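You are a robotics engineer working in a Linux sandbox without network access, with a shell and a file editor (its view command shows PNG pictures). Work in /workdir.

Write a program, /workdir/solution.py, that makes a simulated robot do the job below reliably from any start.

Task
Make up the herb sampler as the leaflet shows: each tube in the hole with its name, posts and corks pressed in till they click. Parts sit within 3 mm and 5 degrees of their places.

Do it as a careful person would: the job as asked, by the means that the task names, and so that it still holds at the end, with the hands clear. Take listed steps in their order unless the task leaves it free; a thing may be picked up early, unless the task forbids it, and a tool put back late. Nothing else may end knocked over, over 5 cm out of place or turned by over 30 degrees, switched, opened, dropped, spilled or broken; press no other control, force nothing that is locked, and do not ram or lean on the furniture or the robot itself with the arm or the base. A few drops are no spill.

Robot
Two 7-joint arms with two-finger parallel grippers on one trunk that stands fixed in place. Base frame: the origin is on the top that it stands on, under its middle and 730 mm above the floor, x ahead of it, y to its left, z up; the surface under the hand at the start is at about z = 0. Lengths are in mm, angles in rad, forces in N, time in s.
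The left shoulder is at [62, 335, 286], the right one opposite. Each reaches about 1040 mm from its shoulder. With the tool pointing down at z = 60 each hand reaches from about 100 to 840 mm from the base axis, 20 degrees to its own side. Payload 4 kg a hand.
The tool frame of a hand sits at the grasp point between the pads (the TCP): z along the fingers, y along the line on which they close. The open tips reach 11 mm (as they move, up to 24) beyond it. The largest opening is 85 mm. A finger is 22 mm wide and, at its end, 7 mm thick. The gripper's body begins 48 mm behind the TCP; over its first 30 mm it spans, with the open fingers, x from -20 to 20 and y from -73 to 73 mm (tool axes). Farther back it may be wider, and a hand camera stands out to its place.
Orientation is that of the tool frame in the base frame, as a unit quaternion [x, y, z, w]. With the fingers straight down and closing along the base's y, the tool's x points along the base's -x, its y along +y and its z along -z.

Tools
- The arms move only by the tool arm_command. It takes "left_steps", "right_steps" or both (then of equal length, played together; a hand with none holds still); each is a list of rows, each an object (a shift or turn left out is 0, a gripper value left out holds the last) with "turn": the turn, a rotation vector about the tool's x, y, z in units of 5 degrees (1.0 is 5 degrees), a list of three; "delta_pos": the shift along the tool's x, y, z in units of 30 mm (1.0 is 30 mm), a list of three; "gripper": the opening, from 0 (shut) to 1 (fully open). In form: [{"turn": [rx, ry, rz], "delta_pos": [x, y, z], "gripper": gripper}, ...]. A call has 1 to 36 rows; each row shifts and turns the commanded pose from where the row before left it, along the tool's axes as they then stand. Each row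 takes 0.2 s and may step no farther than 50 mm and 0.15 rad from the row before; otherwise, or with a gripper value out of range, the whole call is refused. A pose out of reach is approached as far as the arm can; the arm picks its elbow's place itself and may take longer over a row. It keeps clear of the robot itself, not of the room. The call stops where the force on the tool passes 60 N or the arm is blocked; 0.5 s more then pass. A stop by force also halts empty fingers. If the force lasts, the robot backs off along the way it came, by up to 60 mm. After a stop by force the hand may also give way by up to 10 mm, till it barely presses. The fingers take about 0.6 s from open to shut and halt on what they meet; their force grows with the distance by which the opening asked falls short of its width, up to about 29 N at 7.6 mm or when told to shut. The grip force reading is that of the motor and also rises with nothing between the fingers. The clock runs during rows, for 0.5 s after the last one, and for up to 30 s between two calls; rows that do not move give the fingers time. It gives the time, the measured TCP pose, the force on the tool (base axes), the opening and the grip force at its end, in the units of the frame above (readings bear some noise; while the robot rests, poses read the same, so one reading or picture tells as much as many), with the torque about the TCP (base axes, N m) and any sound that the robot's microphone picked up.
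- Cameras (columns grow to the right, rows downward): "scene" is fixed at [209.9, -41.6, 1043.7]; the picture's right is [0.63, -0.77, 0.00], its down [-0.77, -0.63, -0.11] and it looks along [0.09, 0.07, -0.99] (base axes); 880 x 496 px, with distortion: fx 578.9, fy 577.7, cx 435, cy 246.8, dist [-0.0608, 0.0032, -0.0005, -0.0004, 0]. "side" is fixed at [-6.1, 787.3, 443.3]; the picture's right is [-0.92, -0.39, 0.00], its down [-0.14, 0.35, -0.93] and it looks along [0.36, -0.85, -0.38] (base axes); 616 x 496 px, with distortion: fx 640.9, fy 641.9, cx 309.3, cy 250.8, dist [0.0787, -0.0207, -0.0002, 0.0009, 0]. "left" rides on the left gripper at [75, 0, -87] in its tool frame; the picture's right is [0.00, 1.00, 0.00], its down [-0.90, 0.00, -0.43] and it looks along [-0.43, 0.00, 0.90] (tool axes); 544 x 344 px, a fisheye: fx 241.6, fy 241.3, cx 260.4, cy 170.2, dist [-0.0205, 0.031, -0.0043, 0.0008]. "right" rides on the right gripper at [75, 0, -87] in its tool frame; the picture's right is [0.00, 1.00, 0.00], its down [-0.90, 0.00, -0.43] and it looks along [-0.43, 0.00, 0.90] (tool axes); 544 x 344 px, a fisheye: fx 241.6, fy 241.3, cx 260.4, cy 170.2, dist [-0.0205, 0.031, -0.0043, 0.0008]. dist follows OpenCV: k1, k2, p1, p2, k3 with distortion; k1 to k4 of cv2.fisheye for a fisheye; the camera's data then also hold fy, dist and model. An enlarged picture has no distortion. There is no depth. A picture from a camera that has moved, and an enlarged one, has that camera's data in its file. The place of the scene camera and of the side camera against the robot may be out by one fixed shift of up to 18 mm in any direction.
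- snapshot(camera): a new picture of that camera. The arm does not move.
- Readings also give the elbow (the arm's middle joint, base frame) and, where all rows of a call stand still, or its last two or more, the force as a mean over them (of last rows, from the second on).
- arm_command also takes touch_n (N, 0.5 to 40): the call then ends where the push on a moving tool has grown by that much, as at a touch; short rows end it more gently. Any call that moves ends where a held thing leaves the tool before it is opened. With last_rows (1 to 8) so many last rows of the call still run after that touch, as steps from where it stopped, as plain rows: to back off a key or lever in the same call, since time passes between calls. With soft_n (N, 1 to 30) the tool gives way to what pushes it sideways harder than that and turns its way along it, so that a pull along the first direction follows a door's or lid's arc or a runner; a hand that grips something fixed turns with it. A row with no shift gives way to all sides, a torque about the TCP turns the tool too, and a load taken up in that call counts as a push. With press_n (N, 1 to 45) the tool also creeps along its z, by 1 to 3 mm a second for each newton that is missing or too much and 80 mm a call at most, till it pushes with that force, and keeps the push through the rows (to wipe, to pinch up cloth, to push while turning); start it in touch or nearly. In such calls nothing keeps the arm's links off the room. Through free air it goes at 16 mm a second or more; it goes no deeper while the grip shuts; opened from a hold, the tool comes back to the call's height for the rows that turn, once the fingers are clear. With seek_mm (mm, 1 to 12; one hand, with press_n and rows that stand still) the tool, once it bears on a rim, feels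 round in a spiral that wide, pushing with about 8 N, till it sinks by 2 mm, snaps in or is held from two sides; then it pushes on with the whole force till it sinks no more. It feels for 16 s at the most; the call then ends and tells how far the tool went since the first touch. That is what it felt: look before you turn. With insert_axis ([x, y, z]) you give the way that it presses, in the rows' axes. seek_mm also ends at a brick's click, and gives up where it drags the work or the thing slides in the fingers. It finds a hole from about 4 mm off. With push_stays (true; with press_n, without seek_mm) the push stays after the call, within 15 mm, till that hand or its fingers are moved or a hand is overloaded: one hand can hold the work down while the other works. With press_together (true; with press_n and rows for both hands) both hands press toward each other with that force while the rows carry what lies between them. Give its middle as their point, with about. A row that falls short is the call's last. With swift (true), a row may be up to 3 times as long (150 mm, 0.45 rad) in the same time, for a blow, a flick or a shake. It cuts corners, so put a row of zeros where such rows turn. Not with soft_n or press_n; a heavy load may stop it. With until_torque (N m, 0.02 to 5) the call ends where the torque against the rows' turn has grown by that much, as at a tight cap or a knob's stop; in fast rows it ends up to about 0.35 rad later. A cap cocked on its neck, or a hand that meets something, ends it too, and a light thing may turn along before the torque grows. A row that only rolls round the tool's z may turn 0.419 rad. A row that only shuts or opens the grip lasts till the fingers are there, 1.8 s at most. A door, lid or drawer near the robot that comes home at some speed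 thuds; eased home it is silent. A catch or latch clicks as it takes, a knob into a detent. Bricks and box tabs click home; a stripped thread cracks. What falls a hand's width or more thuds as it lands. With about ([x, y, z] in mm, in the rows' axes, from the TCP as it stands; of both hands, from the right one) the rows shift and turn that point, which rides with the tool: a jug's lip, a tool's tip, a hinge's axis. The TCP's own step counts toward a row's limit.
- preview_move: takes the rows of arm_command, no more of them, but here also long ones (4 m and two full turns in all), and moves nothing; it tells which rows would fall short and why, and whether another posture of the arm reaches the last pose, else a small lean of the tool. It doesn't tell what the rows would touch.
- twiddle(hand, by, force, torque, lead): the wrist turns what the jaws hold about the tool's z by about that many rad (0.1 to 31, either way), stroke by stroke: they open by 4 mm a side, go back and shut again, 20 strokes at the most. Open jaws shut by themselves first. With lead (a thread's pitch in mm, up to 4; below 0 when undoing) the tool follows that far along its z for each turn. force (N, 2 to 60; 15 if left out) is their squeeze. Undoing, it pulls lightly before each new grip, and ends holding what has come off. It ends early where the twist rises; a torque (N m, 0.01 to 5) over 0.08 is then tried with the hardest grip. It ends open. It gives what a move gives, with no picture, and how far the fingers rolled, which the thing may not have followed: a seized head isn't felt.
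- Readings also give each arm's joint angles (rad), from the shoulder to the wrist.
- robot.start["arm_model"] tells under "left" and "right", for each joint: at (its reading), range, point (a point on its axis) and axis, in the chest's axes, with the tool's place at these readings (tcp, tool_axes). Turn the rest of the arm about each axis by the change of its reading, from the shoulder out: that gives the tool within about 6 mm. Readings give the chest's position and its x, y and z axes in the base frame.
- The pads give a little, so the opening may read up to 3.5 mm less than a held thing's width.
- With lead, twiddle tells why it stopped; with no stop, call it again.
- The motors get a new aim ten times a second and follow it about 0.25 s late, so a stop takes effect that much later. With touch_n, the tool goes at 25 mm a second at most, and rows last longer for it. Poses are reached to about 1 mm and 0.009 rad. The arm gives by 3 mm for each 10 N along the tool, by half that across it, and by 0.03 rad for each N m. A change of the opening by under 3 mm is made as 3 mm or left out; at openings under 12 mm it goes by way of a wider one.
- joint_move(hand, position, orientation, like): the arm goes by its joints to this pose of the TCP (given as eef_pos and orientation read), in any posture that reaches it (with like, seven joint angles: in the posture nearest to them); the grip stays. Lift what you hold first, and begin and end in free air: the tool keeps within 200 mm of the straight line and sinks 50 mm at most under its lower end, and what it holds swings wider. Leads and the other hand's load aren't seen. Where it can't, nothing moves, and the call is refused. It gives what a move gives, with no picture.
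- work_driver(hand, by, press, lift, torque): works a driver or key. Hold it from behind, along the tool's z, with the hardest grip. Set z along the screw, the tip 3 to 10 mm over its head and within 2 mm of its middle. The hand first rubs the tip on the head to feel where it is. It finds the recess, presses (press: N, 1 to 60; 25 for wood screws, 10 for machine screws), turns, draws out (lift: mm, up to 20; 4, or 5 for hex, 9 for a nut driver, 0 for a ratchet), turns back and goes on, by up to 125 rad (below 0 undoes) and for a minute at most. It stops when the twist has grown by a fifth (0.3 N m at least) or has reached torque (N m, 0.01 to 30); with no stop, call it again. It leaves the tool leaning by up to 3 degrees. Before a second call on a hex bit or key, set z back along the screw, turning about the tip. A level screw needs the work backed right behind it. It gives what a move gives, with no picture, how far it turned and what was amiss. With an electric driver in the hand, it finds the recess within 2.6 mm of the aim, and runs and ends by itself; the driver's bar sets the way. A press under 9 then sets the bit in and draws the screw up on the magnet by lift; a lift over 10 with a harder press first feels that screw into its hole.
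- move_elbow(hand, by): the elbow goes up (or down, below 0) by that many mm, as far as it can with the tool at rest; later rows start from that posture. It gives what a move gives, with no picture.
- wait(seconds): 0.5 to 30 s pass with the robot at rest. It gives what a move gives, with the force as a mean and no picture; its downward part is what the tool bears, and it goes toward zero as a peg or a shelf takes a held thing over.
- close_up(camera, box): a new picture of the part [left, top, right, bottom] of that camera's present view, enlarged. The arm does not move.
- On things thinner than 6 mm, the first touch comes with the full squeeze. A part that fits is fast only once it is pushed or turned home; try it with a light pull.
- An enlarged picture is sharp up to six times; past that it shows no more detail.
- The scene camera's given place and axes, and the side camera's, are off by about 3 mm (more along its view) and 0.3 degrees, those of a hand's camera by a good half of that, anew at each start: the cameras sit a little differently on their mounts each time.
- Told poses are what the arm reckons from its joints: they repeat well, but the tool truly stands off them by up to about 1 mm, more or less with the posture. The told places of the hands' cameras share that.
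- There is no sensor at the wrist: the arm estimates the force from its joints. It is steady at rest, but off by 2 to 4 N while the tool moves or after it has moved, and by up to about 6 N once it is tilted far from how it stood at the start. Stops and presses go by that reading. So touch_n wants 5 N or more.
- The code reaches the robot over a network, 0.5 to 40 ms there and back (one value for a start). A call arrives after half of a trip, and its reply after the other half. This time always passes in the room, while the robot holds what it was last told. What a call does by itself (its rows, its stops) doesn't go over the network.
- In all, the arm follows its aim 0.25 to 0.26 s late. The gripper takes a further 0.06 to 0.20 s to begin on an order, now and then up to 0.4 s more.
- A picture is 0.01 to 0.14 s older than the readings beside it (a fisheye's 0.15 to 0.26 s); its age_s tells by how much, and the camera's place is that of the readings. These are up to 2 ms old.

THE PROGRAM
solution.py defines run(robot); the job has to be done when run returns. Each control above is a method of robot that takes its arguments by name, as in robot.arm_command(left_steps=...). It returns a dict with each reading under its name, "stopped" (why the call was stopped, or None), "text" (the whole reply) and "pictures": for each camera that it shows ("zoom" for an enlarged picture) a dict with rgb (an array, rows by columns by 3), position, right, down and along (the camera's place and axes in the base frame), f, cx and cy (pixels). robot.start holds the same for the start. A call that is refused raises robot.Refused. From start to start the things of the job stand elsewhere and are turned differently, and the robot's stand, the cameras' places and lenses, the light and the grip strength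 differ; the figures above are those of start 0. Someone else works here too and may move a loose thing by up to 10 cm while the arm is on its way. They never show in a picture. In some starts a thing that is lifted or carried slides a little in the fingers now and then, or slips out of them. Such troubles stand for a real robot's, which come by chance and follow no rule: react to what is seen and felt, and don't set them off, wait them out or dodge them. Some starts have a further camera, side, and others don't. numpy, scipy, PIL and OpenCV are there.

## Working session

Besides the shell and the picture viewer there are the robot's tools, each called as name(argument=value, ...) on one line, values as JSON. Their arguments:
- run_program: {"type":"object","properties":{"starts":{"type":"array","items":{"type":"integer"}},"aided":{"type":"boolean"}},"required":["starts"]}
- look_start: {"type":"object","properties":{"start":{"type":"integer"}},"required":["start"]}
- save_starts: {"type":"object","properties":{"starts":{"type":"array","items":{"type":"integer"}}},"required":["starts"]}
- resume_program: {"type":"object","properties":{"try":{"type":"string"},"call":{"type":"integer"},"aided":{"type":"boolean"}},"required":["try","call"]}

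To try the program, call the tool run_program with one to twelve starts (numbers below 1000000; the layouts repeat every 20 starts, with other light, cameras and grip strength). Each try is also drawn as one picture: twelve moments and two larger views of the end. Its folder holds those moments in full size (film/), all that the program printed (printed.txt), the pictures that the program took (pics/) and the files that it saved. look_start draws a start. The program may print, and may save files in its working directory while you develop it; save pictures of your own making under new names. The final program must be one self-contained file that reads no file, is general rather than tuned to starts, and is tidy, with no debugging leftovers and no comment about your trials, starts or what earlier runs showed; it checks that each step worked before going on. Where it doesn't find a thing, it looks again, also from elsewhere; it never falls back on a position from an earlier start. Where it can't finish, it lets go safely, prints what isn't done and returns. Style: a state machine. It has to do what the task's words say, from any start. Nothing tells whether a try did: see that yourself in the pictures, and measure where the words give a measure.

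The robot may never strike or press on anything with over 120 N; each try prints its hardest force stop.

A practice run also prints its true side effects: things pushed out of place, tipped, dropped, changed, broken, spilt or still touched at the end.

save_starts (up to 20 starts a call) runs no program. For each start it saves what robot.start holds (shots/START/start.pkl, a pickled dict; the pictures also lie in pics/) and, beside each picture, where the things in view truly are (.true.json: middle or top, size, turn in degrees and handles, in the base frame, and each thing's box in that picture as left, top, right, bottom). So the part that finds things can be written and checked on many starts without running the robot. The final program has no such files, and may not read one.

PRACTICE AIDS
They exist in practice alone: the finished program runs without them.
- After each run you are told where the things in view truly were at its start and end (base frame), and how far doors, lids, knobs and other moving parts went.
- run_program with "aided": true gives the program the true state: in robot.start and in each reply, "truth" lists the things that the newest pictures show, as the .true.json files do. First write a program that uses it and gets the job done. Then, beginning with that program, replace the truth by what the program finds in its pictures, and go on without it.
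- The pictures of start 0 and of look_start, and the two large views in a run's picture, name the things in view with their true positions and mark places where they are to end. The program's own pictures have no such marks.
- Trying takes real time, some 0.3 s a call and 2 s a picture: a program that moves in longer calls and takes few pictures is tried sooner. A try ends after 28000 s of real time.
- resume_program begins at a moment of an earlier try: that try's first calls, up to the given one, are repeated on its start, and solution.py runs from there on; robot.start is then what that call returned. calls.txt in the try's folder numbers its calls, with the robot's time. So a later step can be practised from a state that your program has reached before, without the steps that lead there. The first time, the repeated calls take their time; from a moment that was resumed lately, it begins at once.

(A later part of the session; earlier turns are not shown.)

View /workdir/pics/scenes0.png

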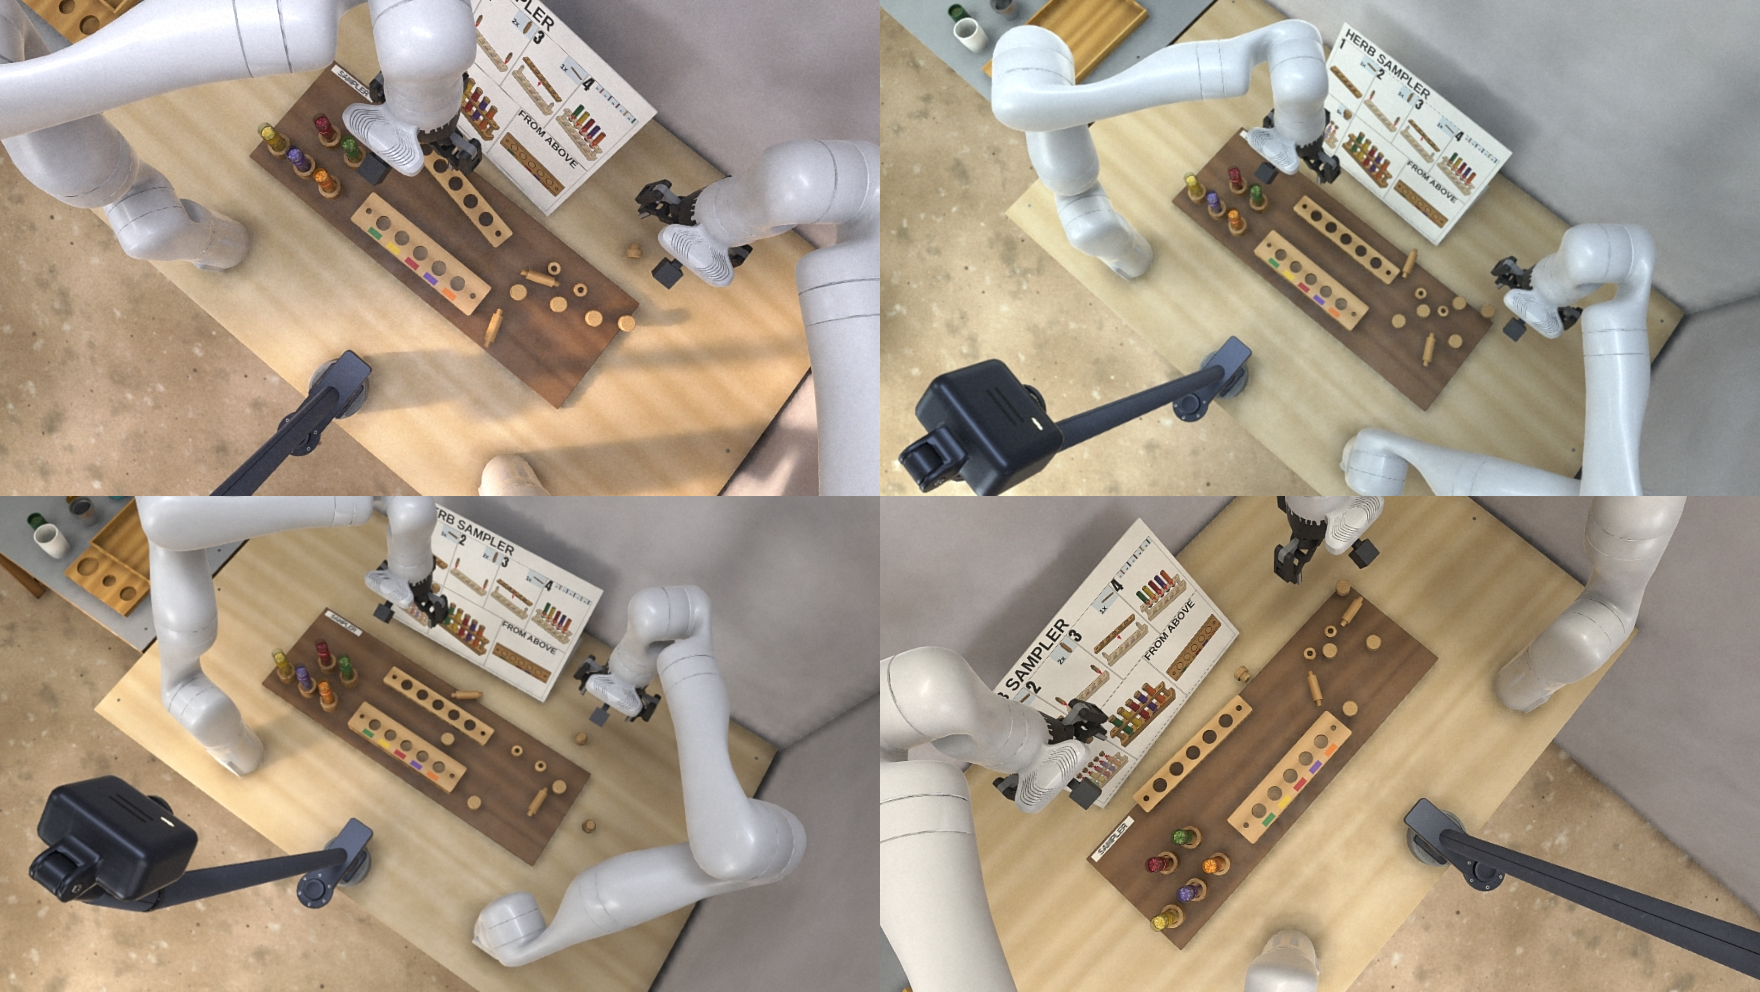

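View /workdir/pics/scenes4.png

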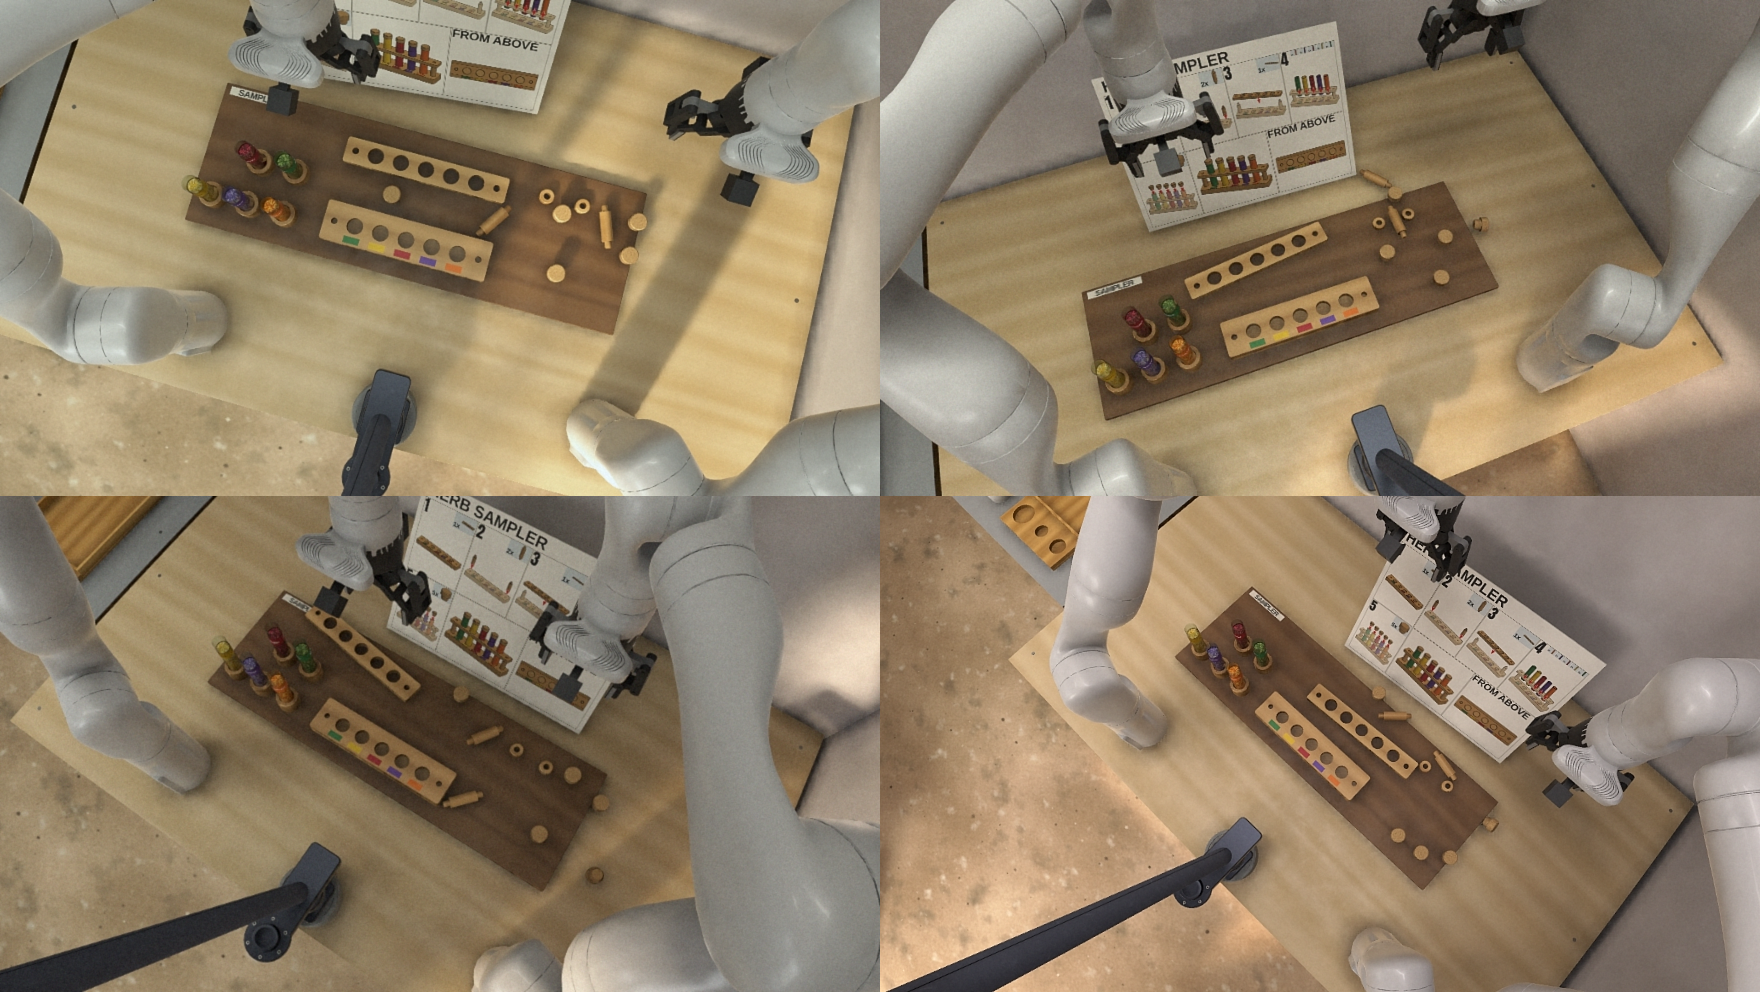

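```bash
cd /workdir; cat > solution.py <<'E'
import numpy as np, cv2, time
from scipy.spatial.transform import Rotation as Rot
def save(n,p): cv2.imwrite(n+'.png',p['rgb'][:,:,::-1])
def run(robot):
    print([a for a in dir(robot) if not a.startswith('_')])
    print(robot.start.keys())
    print(robot.start.get('truth'))
    r=robot.close_up(camera='scene',box=[480,130,720,330]); print(r['text']); print({k:{a:b for a,b in v.items() if a!='rgb'} for k,v in r['pictures'].items()})
    r=robot.joint_move(hand='left',position=[300,400,350],orientation=[0,1,0,0]); print(r['text'])
    r=robot.joint_move(hand='right',position=[300,-450,350],orientation=[0,1,0,0]); print(r['text'])
    r=robot.snapshot(camera='scene'); print(r['text'])
    r=robot.close_up(camera='scene',box=[430,0,770,270])
    r=robot.close_up(camera='side',box=[50,90,310,380])
    r=robot.close_up(camera='scene',box=[500,230,640,370])
    r=robot.close_up(camera='scene',box=[370,190,520,340])
    r=robot.close_up(camera='side',box=[270,310,390,490])
    r=robot.close_up(camera='side',box=[300,180,440,260])
    # look at the leaflet
    R=Rot.from_rotvec([0,-0.6,0])*Rot.from_quat([0,1,0,0])
    r=robot.joint_move(hand='left',position=[330,40,330],orientation=list(R.as_quat())); print(r['text'])
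    r=robot.snapshot(camera='left')
    r=robot.arm_command(left_steps=[{'turn':[0,1.5,0]}]*3);print(r['text'],r['pictures'].keys())
    r=robot.close_up(camera='left',box=[100,0,420,220])
E
```

```text
(no output)
```

run_program(starts=[1], aided=true)

```text
start 1: the program ran to its end; ended at 10 s after 14 calls; force stops 0; side effects: none; picture: runs/003_start1/film.png
truly, at the start (base frame, mm): rack rail middle [390.0, -10.0, 16.0], turned -90.0 degrees; mint tube middle [330.0, 190.0, 68.0], turned -120.0 degrees; camomile tube middle [260.0, 310.0, 68.0], turned -105.0 degrees; hibiscus tube middle [330.0, 250.0, 68.0], turned -90.0 degrees; lavender tube middle [260.0, 250.0, 68.0], turned -75.0 degrees; marigold tube middle [260.0, 190.0, 68.0], turned -60.0 degrees; rack post middle [438.0, -151.0, 19.0], turned 106.0 degrees; rack post middle [315.0, -296.0, 19.0], turned 116.0 degrees; cork stopper middle [370.0, -237.0, 23.0], turned 92.0 degrees; cork stopper middle [362.0, -328.0, 23.0], turned -114.0 degrees; cork stopper middle [433.0, -286.0, 23.0], turned 21.0 degrees; cork stopper middle [320.0, -210.0, 23.0], turned -90.0 degrees; cork stopper middle [461.0, -345.0, 13.0], turned 89.0 degrees; rack base middle [270.0, -10.0, 21.0], turned -90.0 degrees; sampler board middle [330.0, -10.0, 19.0], turned -90.0 degrees; herb sampler leaflet middle [615.0, 34.0, 133.0], turned -92.0 degrees
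truly, at the end (base frame, mm): rack rail middle [390.0, -10.0, 16.0], turned -90.0 degrees; mint tube middle [330.0, 190.0, 68.0], turned -120.0 degrees; camomile tube middle [260.0, 310.0, 68.0], turned -105.0 degrees; hibiscus tube middle [330.0, 250.0, 68.0], turned -90.0 degrees; lavender tube middle [260.0, 250.0, 68.0], turned -75.0 degrees; marigold tube middle [260.0, 190.0, 68.0], turned -60.0 degrees; rack post middle [438.0, -151.0, 19.0], turned 106.0 degrees; rack post middle [315.0, -296.0, 19.0], turned 116.0 degrees; cork stopper middle [370.0, -237.0, 23.0], turned 92.0 degrees; cork stopper middle [362.0, -328.0, 23.0], turned -114.0 degrees; cork stopper middle [433.0, -286.0, 23.0], turned 21.0 degrees; cork stopper middle [320.0, -210.0, 23.0], turned -90.0 degrees; cork stopper middle [461.0, -345.0, 13.0], turned 89.0 degrees; rack base middle [270.0, -10.0, 21.0], turned -90.0 degrees; sampler board middle [330.0, -10.0, 19.0], turned -90.0 degrees; herb sampler leaflet middle [615.0, 34.0, 133.0], turned -92.0 degrees
2, 0.01]
right_gripper_width: 85.1
right_grip_force: 0.0
right_joint angles: [2.035, -0.658, 1.351, 1.665, 0.641, 1.628, 2.447]
right_elbow: [182.1, -550.9, 623.0]
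chest position: [0.0, -0.1, 285.7]
chest axes: [[1.0, 0.0, 0.0], [0.0, 1.0, 0.0], [0.0, 0.0, 1.0]]
t: 6.0
left_eef_pos: [299.7, 400.0, 349.7]
left_orientation: [-0.001, 1.0, 0.0, 0.001]
left_ft_force: [-0.8, -0.2, 1.4]
left_ft_torque: [-0.23, -0.31, 0.12]
left_gripper_width: 85.1
left_grip_force: 0.1
left_joint angles: [1.602, -0.752, 0.892, 1.876, 0.572, 1.759, 2.396]
left_elbow: [77.2, 612.9, 597.0]
right_eef_pos: [299.5, -449.9, 349.7]
right_orientation: [-0.001, 1.0, 0.003, -0.001]
right_ft_force: [2.0, 1.1, -0.2]
right_ft_torque: [-0.16, 0.39, -0.02]
right_gripper_width: 85.1
right_grip_force: 0.1
right_joint angles: [1.442, -0.733, 0.967, 1.838, 0.586, 1.742, 2.637]
right_elbow: [31.9, -606.0, 601.9]
chest position: [0.0, -0.1, 285.7]
chest axes: [[1.0, -0.0001, 0.0], [0.0001, 1.0, 0.0], [0.0, 0.0, 1.0]]
taken
t: 9.1
left_eef_pos: [330.1, 39.3, 330.2]
left_orientation: [0.001, 0.955, 0.003, 0.297]
left_ft_force: [-3.4, -0.3, 1.7]
left_ft_torque: [0.0, -0.29, 0.04]
left_gripper_width: 85.1
left_grip_force: 0.0
left_joint angles: [1.456, 0.037, 0.211, 1.93, 0.651, 1.07, 1.606]
left_elbow: [66.9, 314.1, 706.1]
right_eef_pos: [300.0, -449.5, 349.8]
right_orientation: [-0.001, 1.0, 0.003, -0.002]
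right_ft_force: [2.0, 1.1, -0.1]
right_ft_torque: [-0.15, 0.39, -0.02]
right_gripper_width: 85.1
right_grip_force: 0.1
right_joint angles: [1.445, -0.731, 0.969, 1.836, 0.586, 1.742, 2.637]
right_elbow: [33.0, -605.9, 602.9]
chest position: [0.0, -0.1, 285.7]
chest axes: [[1.0, 0.0, 0.0], [0.0, 1.0, 0.0], [0.0, 0.0, 1.0]]
t: 10.2
left_eef_pos: [330.2, 40.4, 330.5]
left_orientation: [0.001, 0.995, -0.001, 0.104]
left_ft_force: [-3.1, 1.8, 1.5]
left_ft_torque: [-0.29, -0.5, -0.16]
left_gripper_width: 85.1
left_grip_force: 0.0
left_joint angles: [1.121, 0.112, 0.195, 1.686, 0.152, 1.222, 2.173]
left_elbow: [86.0, 289.0, 703.8]
right_eef_pos: [300.0, -449.5, 349.9]
right_orientation: [-0.001, 1.0, 0.002, -0.002]
right_ft_force: [1.9, 1.1, 0.0]
right_ft_torque: [-0.15, 0.37, -0.02]
right_gripper_width: 85.1
right_grip_force: 0.1
right_joint angles: [1.445, -0.731, 0.969, 1.836, 0.586, 1.742, 2.635]
right_elbow: [33.0, -605.9, 602.9]
left joints allow a turn about the tool's z of: [0.873, -5.236]
chest position: [0.0, -0.1, 285.7]
chest axes: [[1.0, 0.0, 0.0], [0.0, 1.0, 0.0], [0.0, 0.0, 1.0]] dict_keys([])
```

```bash
cd /workdir; ls -R runs/003_start1; head -60 runs/003_start1/printed.txt | cut -c1-1500; cat runs/003_start1/calls.txt
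```

```text
runs/003_start1:
calls.txt
film
film.png
pics
printed.txt
solution.py

runs/003_start1/film:
00_0s.png
01_0s.png
02_6s.png
03_6s.png
04_6s.png
05_6s.png
06_6s.png
07_6s.png
08_6s.png
09_6s.png
10_10s.png
11_10s.png

runs/003_start1/pics:
000_left.json
000_left.png
000_right.json
000_right.png
000_scene.json
000_scene.png
000_side.json
000_side.png
001_zoom.json
001_zoom.png
005_scene.json
005_scene.png
006_zoom.json
006_zoom.png
007_zoom.json
007_zoom.png
008_zoom.json
008_zoom.png
009_zoom.json
009_zoom.png
010_zoom.json
010_zoom.png
011_zoom.json
011_zoom.png
013_left.json
013_left.png
015_zoom.json
015_zoom.png
['Refused', 'start']
dict_keys(['stopped', 'text', 't', 'left_eef_pos', 'left_orientation', 'left_ft_force', 'left_ft_torque', 'left_gripper_width', 'left_grip_force', 'left_joint angles', 'left_elbow', 'right_eef_pos', 'right_orientation', 'right_ft_force', 'right_ft_torque', 'right_gripper_width', 'right_grip_force', 'right_joint angles', 'right_elbow', 'chest position', 'chest axes', 'truth', 'pictures', 'arm_model'])
[{'name': 'rack rail', 'centre': [390.0, -10.0, 16.0], 'size': [270.0, 42.0, 12.0], 'yaw': -90.0, 'tilt': 0, 'foot_top_z': [10.0, 22.0]}, {'name': 'mint tube', 'centre': [330.0, 190.0, 68.0], 'size': [25.0, 25.0, 115.0], 'yaw': -120.0, 'tilt': 0, 'foot_top_z': [10.0, 125.0]}, {'name': 'camomile tube', 'centre': [260.0, 310.0, 68.0], 'size': [25.0, 25.0, 115.0], 'yaw': -105.0, 'tilt': 0, 'foot_top_z': [10.0, 125.0]}, {'name': 'hibiscus tube', 'centre': [330.0, 250.0, 68.0], 'size': [25.0, 25.0, 115.0], 'yaw': -90.0, 'tilt': 0, 'foot_top_z': [10.0, 125.0]}, {'name': 'lavender tube', 'centre': [260.0, 250.0, 68.0], 'size': [25.0, 25.0, 115.0], 'yaw': -75.0, 'tilt': 0, 'foot_top_z': [10.0, 125.0]}, {'name': 'marigold tube', 'centre': [260.0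, 190.0, 68.0], 'size': [25.0, 25.0, 115.0], 'yaw': -60.0, 'tilt': 0, 'foot_top_z': [10.0, 125.0]}, {'name': 'rack post', 'centre': [438.0, -151.0, 19.0], 'size': [18.0, 18.0, 70.0], 'yaw': 106.0, 'tilt': 90, 'foot_top_z': [8.0, 29.0]}, {'name': 'rack post', 'centre': [315.0, -296.0, 19.0], 'size': [18.0, 18.0, 70.0], 'yaw': 116.0, 'tilt': 90, 'foot_top_z': [8.0, 29.0]}, {'name': 'cork stopper', 'centre': [370.0, -237.0, 23.0], 'size': [28.0, 28.0, 25.0], 'yaw': 92.0, 'tilt': 0, 'foot_top_z': [10.0, 35.0]}, {'name': 'cork stopper', 'centre': [362.0, -328.0, 23.0], 'size': [28.0, 28.0, 25.0], 'yaw': -114.0, 'tilt': 0, 'foot_top_z': [10.0, 35.0]}, {'name': 'cork stopper', 'centre': [433.0, -286.0, 23.0], 'size': [28.0, 28.0, 25.0], 'yaw': 21.0, '
2.45 times; it has an f, cx and cy of its own
{'zoom': {'position': array([  50.7, -194.7, 1373. ]), 'right': array([ 0.6406, -0.7679,  0.    ]), 'down': array([-0.7411, -0.6183, -0.2616]), 'along': array([ 0.2009,  0.1676, -0.9652]), 'f': 1558.3, 'cx': 31.1, 'cy': 290.3, 'age_s': 0.037}}
t: 3.8
left_eef_pos: [299.6, 399.9, 349.7]
left_orientation: [0.0, 1.0, -0.001, 0.001]
left_ft_force: [-1.0, -0.3, 1.4]
left_ft_torque: [-0.19, -0.31, 0.14]
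left_gripper_width: 85.1
left_grip_force: 0.2
left_joint angles: [1.602, -0.752, 0.892, 1.876, 0.572, 1.759, 2.395]
left_elbow: [77.2, 612.9, 597.0]
right_eef_pos: [419.4, -345.7, 335.5]
right_orientation: [0.0, 1.0, 0.0, 0.0]
right_ft_force: [0.0, 0.2, -0.1]
right_ft_torque: [-0.03, -0.02, 0.01]
right_gripper_width: 85.1
right_grip_force: 0.0
right_joint angles: [2.035, -0.658, 1.351, 1.665, 0.641, 1.628, 2.447]
right_elbow: [182.1, -550.9, 623.0]
chest position: [0.0, -0.1, 285.7]
chest axes: [[1.0, 0.0, 0.0], [0.0, 1.0, 0.0], [0.0, 0.0, 1.0]]
t: 6.0
left_eef_pos: [299.7, 400.0, 349.7]
left_orientation: [-0.001, 1.0, 0.0, 0.001]
left_ft_force: [-0.8, -0.2, 1.4]
left_ft_torque: [-0.23, -0.31, 0.12]
left_gripper_width: 85.1
left_grip_force: 0.1
left_joint angles: [1.602, -0.752, 0.892, 1.876, 0.572, 1.759, 2.396]
left_elbow: [77.2, 612.9, 597.0]
right_eef_pos: [299.5, -449.9, 349.7]
right_orientation: [-0.001, 1.0, 0.003, -0.001]
right_ft_force: [2.0, 1.1, -0.2]
right_ft_torque: [-0.16, 0.39, -0.02]
right_gripper_width: 85.1
right_grip_force: 0.1
right_joint angles: [1.442, -0.733, 0.967, 1.838, 0.586, 1.742, 2.637]
right_elbow: [31.9, -606.0, 601.9]
chest position: [0.0, -0.1, 285.7]
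chest axes: [[1.0, -0.0001, 0.0], [0.0001, 1.0, 0.0], [0.0, 0.0, 1.0]]
taken
t: 9.1
left_eef_pos: [330.1, 39.3, 330.2]
left_orientation: [0.001, 0.955, 0.003, 0.297]
left_ft_force: [-3.4, -0.3, 1.7]
left_ft_torque: [0.0, -0.29, 0.04]
left_gripper_width: 85.1
left_grip_force: 0.0
left_joint angles: [1.456, 0.037, 0.211, 1.93, 0.651, 1.07, 1.606]
left_elbow: [66.9, 314.1, 706.1]
right_eef_pos: [300.0, -449.5, 349.8]
right_orientation: [-0.001, 1.0, 0.003, -0.002]
right_ft_force: [2.0, 1.1, -0.1]
right_ft_torque: [-0.15, 0.39, -0.02]
right_gripper_width: 85.1
right_grip_force: 0.1
right_joint angles: [1.445, -0.731, 0.969, 1.836, 0.586, 1.742, 2.637]
1 0.1 s close_up
2 3.8 s joint_move
3 6.0 s joint_move
4 6.0 s snapshot
5 6.0 s close_up
6 6.0 s close_up
7 6.0 s close_up
8 6.1 s close_up
9 6.1 s close_up
10 6.1 s close_up
11 9.1 s joint_move
12 9.1 s snapshot
13 10.2 s arm_command
14 10.2 s close_up
```

View /workdir/runs/003_start1/pics/007_zoom.png

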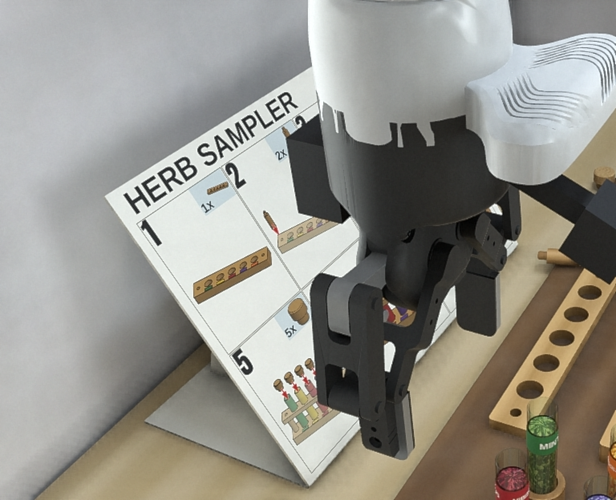

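View /workdir/runs/003_start1/pics/008_zoom.png

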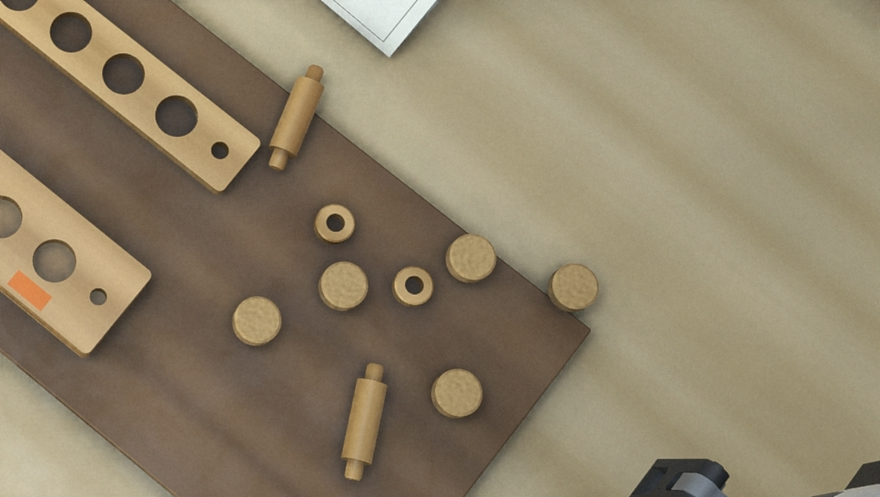

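View /workdir/runs/003_start1/pics/009_zoom.png

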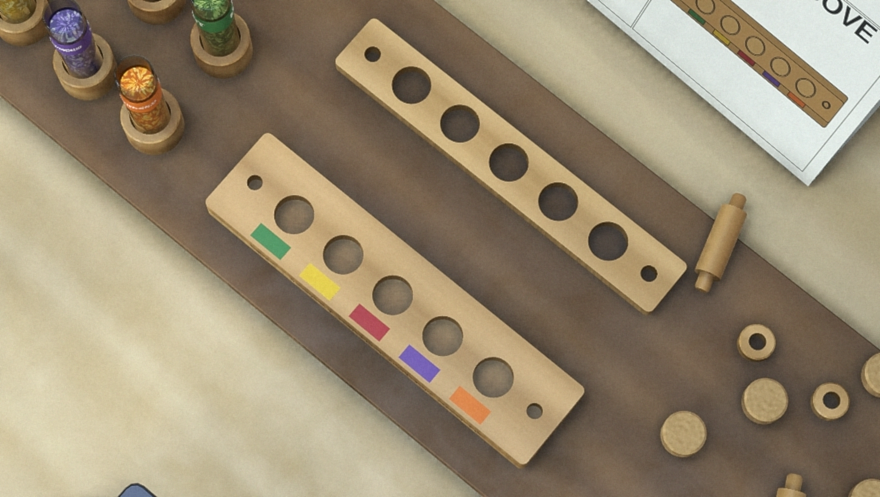

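View /workdir/runs/003_start1/pics/010_zoom.png

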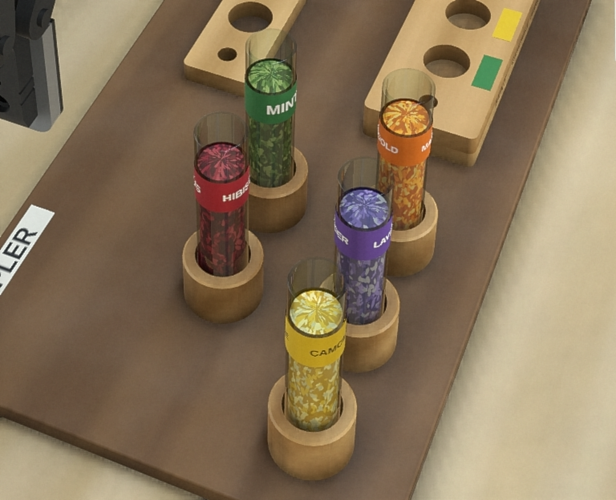

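View /workdir/runs/003_start1/pics/011_zoom.png

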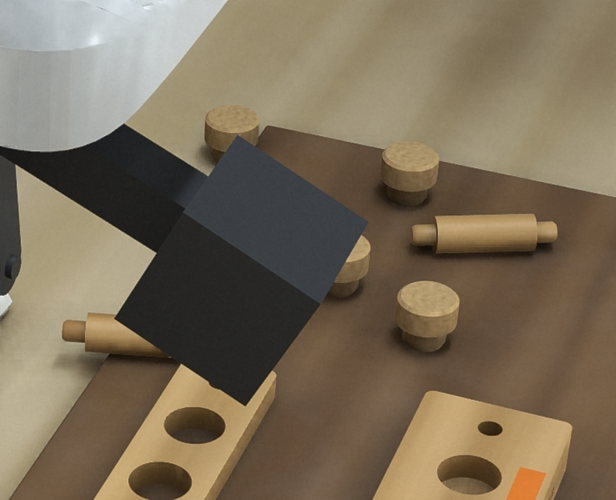

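View /workdir/runs/003_start1/pics/013_left.png

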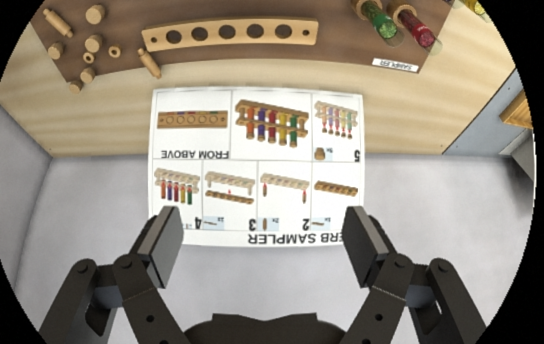

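View /workdir/runs/003_start1/pics/006_zoom.png

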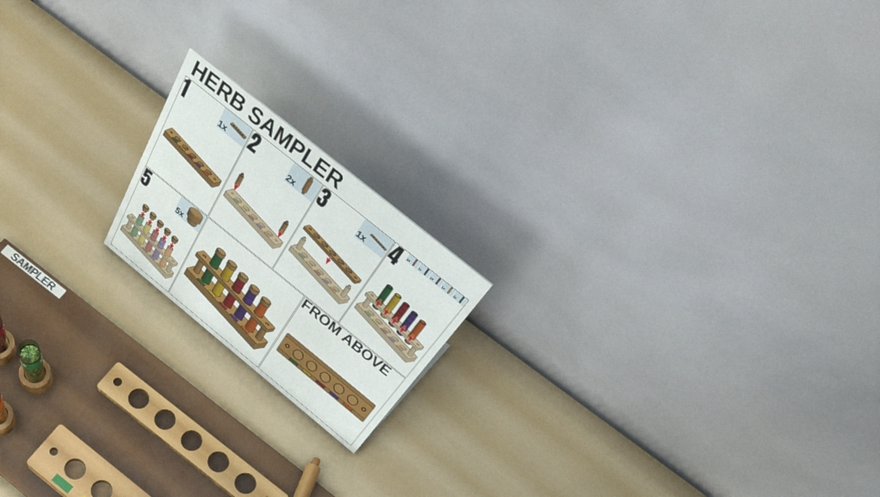

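```bash
cd /workdir; cat > solution.py <<'E'
import numpy as np, cv2, time
from scipy.spatial.transform import Rotation as Rot
def box(p,P,m):
    d=np.array(P,float)-p['position']; x=np.array([d@p['right'],d@p['down']])/(d@p['along'])
    if p.get('model')=='fisheye':
        r=np.linalg.norm(x); x=x/r*np.arctan(r)
    u=x*p['f']+[p['cx'],p['cy']]
    return [int(u[0]-m),int(u[1]-m*.6),int(u[0]+m),int(u[1]+m*.6)]
def run(robot):
    r=robot.joint_move(hand='left',position=[350,560,400],orientation=[0,1,0,0])
    r=robot.joint_move(hand='right',position=[350,-520,400],orientation=[0,1,0,0])
    sc=robot.snapshot(camera='scene')['pictures']['scene']
    sd=robot.snapshot(camera='side')['pictures']['side']
    for P in [[640,130,190],[640,-70,190],[560,140,70],[560,0,70],[560,-100,70]]:
        robot.close_up(camera='scene',box=box(sc,P,60))
    for P in [[270,60,20],[270,-80,20]]:
        robot.close_up(camera='scene',box=box(sc,P,55))
    R=Rot.from_rotvec([0,-0.5,0])*Rot.from_quat([0,1,0,0])
    r=robot.joint_move(hand='left',position=[440,34,260],orientation=list(R.as_quat())); print(r['text'])
    p=robot.snapshot(camera='left')['pictures']['left']
    for P in [[640,130,190],[640,-70,190],[560,140,70],[560,0,70],[560,-100,70]]:
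        robot.close_up(camera='left',box=box(p,P,80))
    r=robot.joint_move(hand='left',position=[230,-10,110],orientation=[0,1,0,0]); print(r['text'])
    p=robot.snapshot(camera='left')['pictures']['left']
    for P in [[238,40,20],[238,-60,20]]:
        robot.close_up(camera='left',box=box(p,P,80))
E
```

```text
(no output)
```

run_program(starts=[1], aided=true)

```text
start 1: the program ran to its end; ended at 44 s after 22 calls; force stops 0; side effects: none; picture: runs/004_start1/film.png
truly, at the start (base frame, mm): rack rail middle [390.0, -10.0, 16.0], turned -90.0 degrees; mint tube middle [330.0, 190.0, 68.0], turned -120.0 degrees; camomile tube middle [260.0, 310.0, 68.0], turned -105.0 degrees; hibiscus tube middle [330.0, 250.0, 68.0], turned -90.0 degrees; lavender tube middle [260.0, 250.0, 68.0], turned -75.0 degrees; marigold tube middle [260.0, 190.0, 68.0], turned -60.0 degrees; rack post middle [438.0, -151.0, 19.0], turned 106.0 degrees; rack post middle [315.0, -296.0, 19.0], turned 116.0 degrees; cork stopper middle [370.0, -237.0, 23.0], turned 92.0 degrees; cork stopper middle [362.0, -328.0, 23.0], turned -114.0 degrees; cork stopper middle [433.0, -286.0, 23.0], turned 21.0 degrees; cork stopper middle [320.0, -210.0, 23.0], turned -90.0 degrees; cork stopper middle [461.0, -345.0, 13.0], turned 89.0 degrees; rack base middle [270.0, -10.0, 21.0], turned -90.0 degrees; sampler board middle [330.0, -10.0, 19.0], turned -90.0 degrees; herb sampler leaflet middle [615.0, 34.0, 133.0], turned -92.0 degrees
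truly, at the end (base frame, mm): rack rail middle [390.0, -10.0, 16.0], turned -90.0 degrees; mint tube middle [330.0, 190.0, 68.0], turned -120.0 degrees; camomile tube middle [260.0, 310.0, 68.0], turned -105.0 degrees; hibiscus tube middle [330.0, 250.0, 68.0], turned -90.0 degrees; lavender tube middle [260.0, 250.0, 68.0], turned -75.0 degrees; marigold tube middle [260.0, 190.0, 68.0], turned -60.0 degrees; rack post middle [438.0, -151.0, 19.0], turned 106.0 degrees; rack post middle [315.0, -296.0, 19.0], turned 116.0 degrees; cork stopper middle [370.0, -237.0, 23.0], turned 92.0 degrees; cork stopper middle [362.0, -328.0, 23.0], turned -114.0 degrees; cork stopper middle [433.0, -286.0, 23.0], turned 21.0 degrees; cork stopper middle [320.0, -210.0, 23.0], turned -90.0 degrees; cork stopper middle [461.0, -345.0, 13.0], turned 89.0 degrees; rack base middle [270.0, -10.0, 21.0], turned -90.0 degrees; sampler board middle [330.0, -10.0, 19.0], turned -90.0 degrees; herb sampler leaflet middle [615.0, 34.0, 133.0], turned -92.0 degrees
t: 41.9
left_eef_pos: [440.3, 34.3, 260.0]
left_orientation: [0.0, 0.969, -0.002, 0.247]
left_ft_force: [-0.3, 0.6, 3.1]
left_ft_torque: [-0.28, 0.08, -0.27]
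left_gripper_width: 85.1
left_grip_force: 0.1
left_joint angles: [0.363, 0.333, -0.698, 1.838, 0.82, 0.925, 1.663]
left_elbow: [187.0, 289.0, 685.0]
right_eef_pos: [350.6, -519.7, 400.4]
right_orientation: [-0.002, 1.0, -0.002, 0.0]
right_ft_force: [-0.2, -1.1, 1.2]
right_ft_torque: [0.17, -0.12, 0.02]
right_gripper_width: 85.1
right_grip_force: 0.1
right_joint angles: [0.124, 0.075, 0.78, 1.501, -0.051, 1.585, -2.484]
right_elbow: [97.1, -333.1, 705.0]
chest position: [0.0, -0.1, 285.7]
chest axes: [[1.0, 0.0, 0.0], [0.0, 1.0, 0.0], [0.0, 0.0, 1.0]]
t: 43.6
left_eef_pos: [229.7, -9.9, 109.6]
left_orientation: [0.001, 1.0, 0.0, 0.003]
left_ft_force: [1.3, 1.9, 1.3]
left_ft_torque: [-0.46, 0.1, 0.01]
left_gripper_width: 85.1
left_grip_force: 0.0
left_joint angles: [0.593, 0.571, -0.726, 2.0, 0.55, 0.771, 1.496]
left_elbow: [250.0, 211.0, 641.8]
right_eef_pos: [350.6, -519.7, 400.4]
right_orientation: [-0.002, 1.0, -0.002, 0.0]
right_ft_force: [-0.2, -1.1, 1.1]
right_ft_torque: [0.18, -0.11, 0.02]
right_gripper_width: 85.1
right_grip_force: 0.1
right_joint angles: [0.124, 0.075, 0.78, 1.501, -0.051, 1.585, -2.482]
right_elbow: [97.1, -333.1, 705.0]
chest position: [0.0, -0.1, 285.7]
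chest axes: [[1.0, 0.0, 0.0], [0.0, 1.0, 0.0], [0.0, 0.0, 1.0]]
```

```bash
cd /workdir; ls runs/004_start1/pics/*.png; cat runs/004_start1/calls.txt; cat > mont.py <<'E'
import sys,cv2,numpy as np
def mont(files,out,cols=2,w=None):
    ims=[cv2.imread(f) if isinstance(f,str) else f for f in files]
    if w: ims=[cv2.resize(i,(w,int(i.shape[0]*w/i.shape[1])),interpolation=cv2.INTER_AREA if i.shape[1]>w else cv2.INTER_CUBIC) for i in ims]
    H=max(i.shape[0] for i in ims);W=max(i.shape[1] for i in ims)
    rows=(len(ims)+cols-1)//cols
    M=np.zeros((rows*H,cols*W,3),np.uint8)
    for k,i in enumerate(ims): M[k//cols*H:k//cols*H+i.shape[0],k%cols*W:k%cols*W+i.shape[1]]=i
    cv2.imwrite(out,M)
if __name__=='__main__':
    mont(sys.argv[4:],sys.argv[1],int(sys.argv[2]),int(sys.argv[3]) or None)
E
cd runs/004_start1/pics; python3 /workdir/mont.py /workdir/pics/a.png 3 0 01[5-9]_zoom.png 021_left.png 02[23]_zoom.png 014_left.png;  python3 /workdir/mont.py /workdir/pics/b.png 2 0 00[6-9]_zoom.png 01[1-2]_zoom.png
```

```text
runs/004_start1/pics/000_left.png
runs/004_start1/pics/000_right.png
runs/004_start1/pics/000_scene.png
runs/004_start1/pics/000_side.png
runs/004_start1/pics/005_scene.png
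runs/004_start1/pics/006_side.png
runs/004_start1/pics/007_zoom.png
runs/004_start1/pics/008_zoom.png
runs/004_start1/pics/009_zoom.png
runs/004_start1/pics/010_zoom.png
runs/004_start1/pics/011_zoom.png
runs/004_start1/pics/012_zoom.png
runs/004_start1/pics/013_zoom.png
runs/004_start1/pics/016_left.png
runs/004_start1/pics/017_zoom.png
runs/004_start1/pics/018_zoom.png
runs/004_start1/pics/019_zoom.png
runs/004_start1/pics/020_zoom.png
runs/004_start1/pics/021_zoom.png
runs/004_start1/pics/023_left.png
runs/004_start1/pics/024_zoom.png
runs/004_start1/pics/025_zoom.png
1 14.5 s joint_move
2 29.4 s joint_move
3 29.4 s snapshot
4 29.4 s snapshot
5 29.4 s close_up
6 29.4 s close_up
7 29.4 s close_up
8 29.5 s close_up
9 29.5 s close_up
10 29.5 s close_up
11 29.5 s close_up
12 41.9 s joint_move
13 41.9 s snapshot
14 41.9 s close_up
15 41.9 s close_up
16 41.9 s close_up
17 41.9 s close_up
18 41.9 s close_up
19 43.6 s joint_move
20 43.6 s snapshot
21 43.6 s close_up
22 43.6 s close_up[ WARN:0@0.039] global loadsave.cpp:275 findDecoder imread_('021_left.png'): can't open/read file: check file path/integrity
[ WARN:0@0.039] global loadsave.cpp:275 findDecoder imread_('02[23]_zoom.png'): can't open/read file: check file path/integrity
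[ WARN:0@0.039] global loadsave.cpp:275 findDecoder imread_('014_left.png'): can't open/read file: check file path/integrity
Traceback (most recent call last):
  File "/workdir/mont.py", line 11, in <module>
    mont(sys.argv[4:],sys.argv[1],int(sys.argv[2]),int(sys.argv[3]) or None)
    ~~~~^^^^^^^^^^^^^^^^^^^^^^^^^^^^^^^^^^^^^^^^^^^^^^^^^^^^^^^^^^^^^^^^^^^^
  File "/workdir/mont.py", line 5, in mont
    H=max(i.shape[0] for i in ims);W=max(i.shape[1] for i in ims)
  File "/workdir/mont.py", line 5, in <genexpr>
    H=max(i.shape[0] for i in ims);W=max(i.shape[1] for i in ims)
          ^^^^^^^
AttributeError: 'NoneType' object has no attribute 'shape'
```

View /workdir/pics/a.png

```text
The path /workdir/pics/a.png does not exist. Please provide a valid path.
```

View /workdir/pics/b.png

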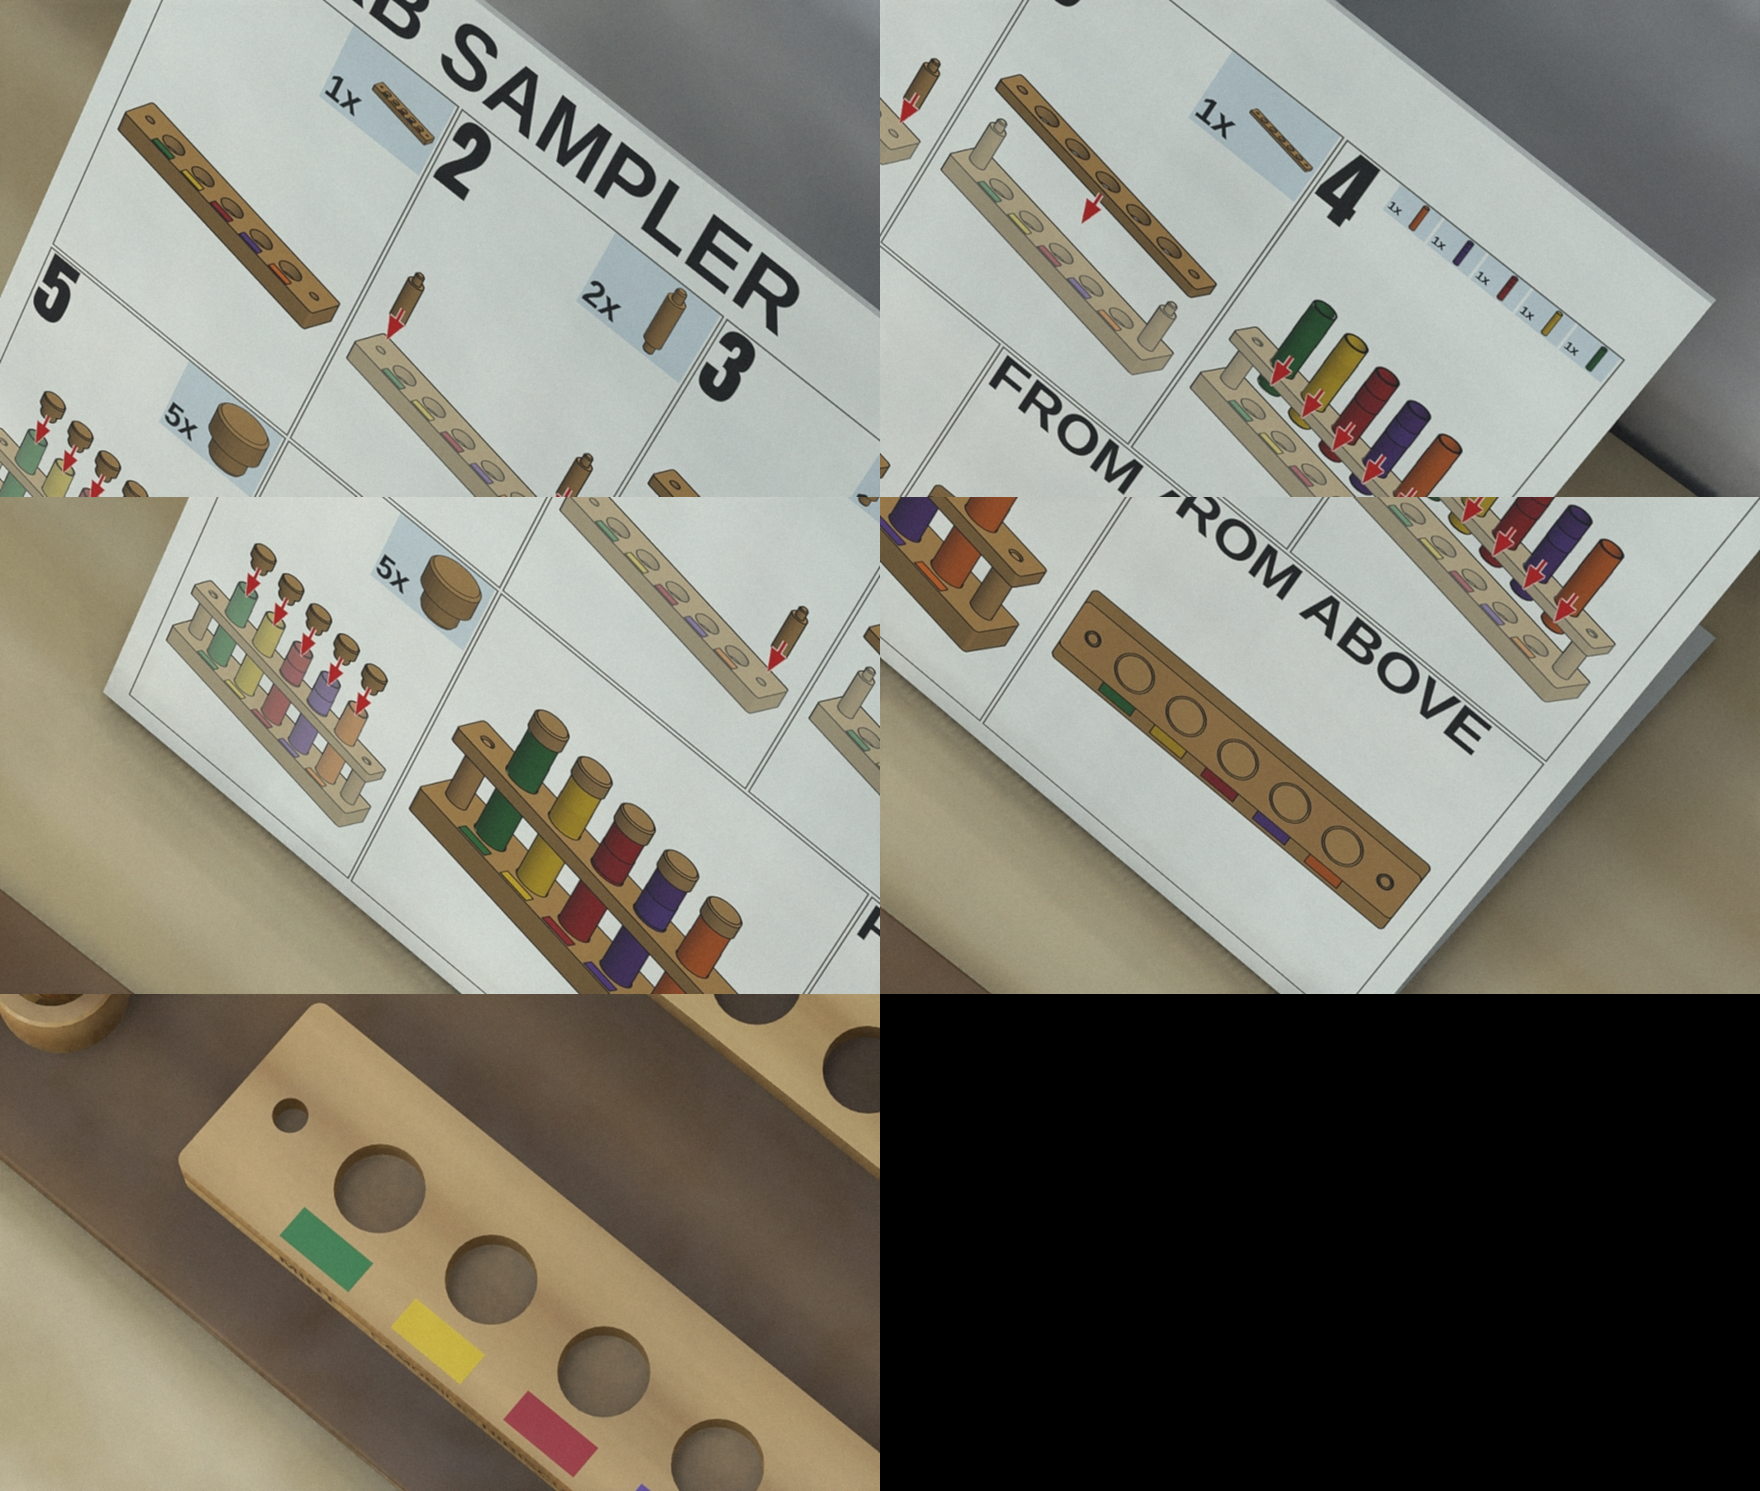

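```bash
cd /workdir/runs/004_start1/pics; python3 /workdir/mont.py /workdir/pics/a.png 3 0 016_left.png 017_zoom.png 018_zoom.png 023_left.png 024_zoom.png 025_zoom.png; cat 024_zoom.json; cat 023_left.json
```

```text
{"position": [153.8, -9.8, 195.8], "right": [0.0024, 1.0, -0.0004], "down": [0.9007, -0.0019, 0.4345], "along": [0.4345, -0.0014, -0.9007], "f": 721.7, "cx": 58.8, "cy": 276.2, "age_s": 0.179}{"position": [153.7, -9.8, 195.7], "right": [0.0024, 1.0, -0.0004], "down": [0.9007, -0.002, 0.4345], "along": [0.4345, -0.0014, -0.9007], "f": 241.6, "cx": 260.4, "cy": 170.2, "fy": 241.3, "dist": [-0.0205, 0.031, -0.0043, 0.0008], "model": "fisheye", "age_s": 0.169}
```

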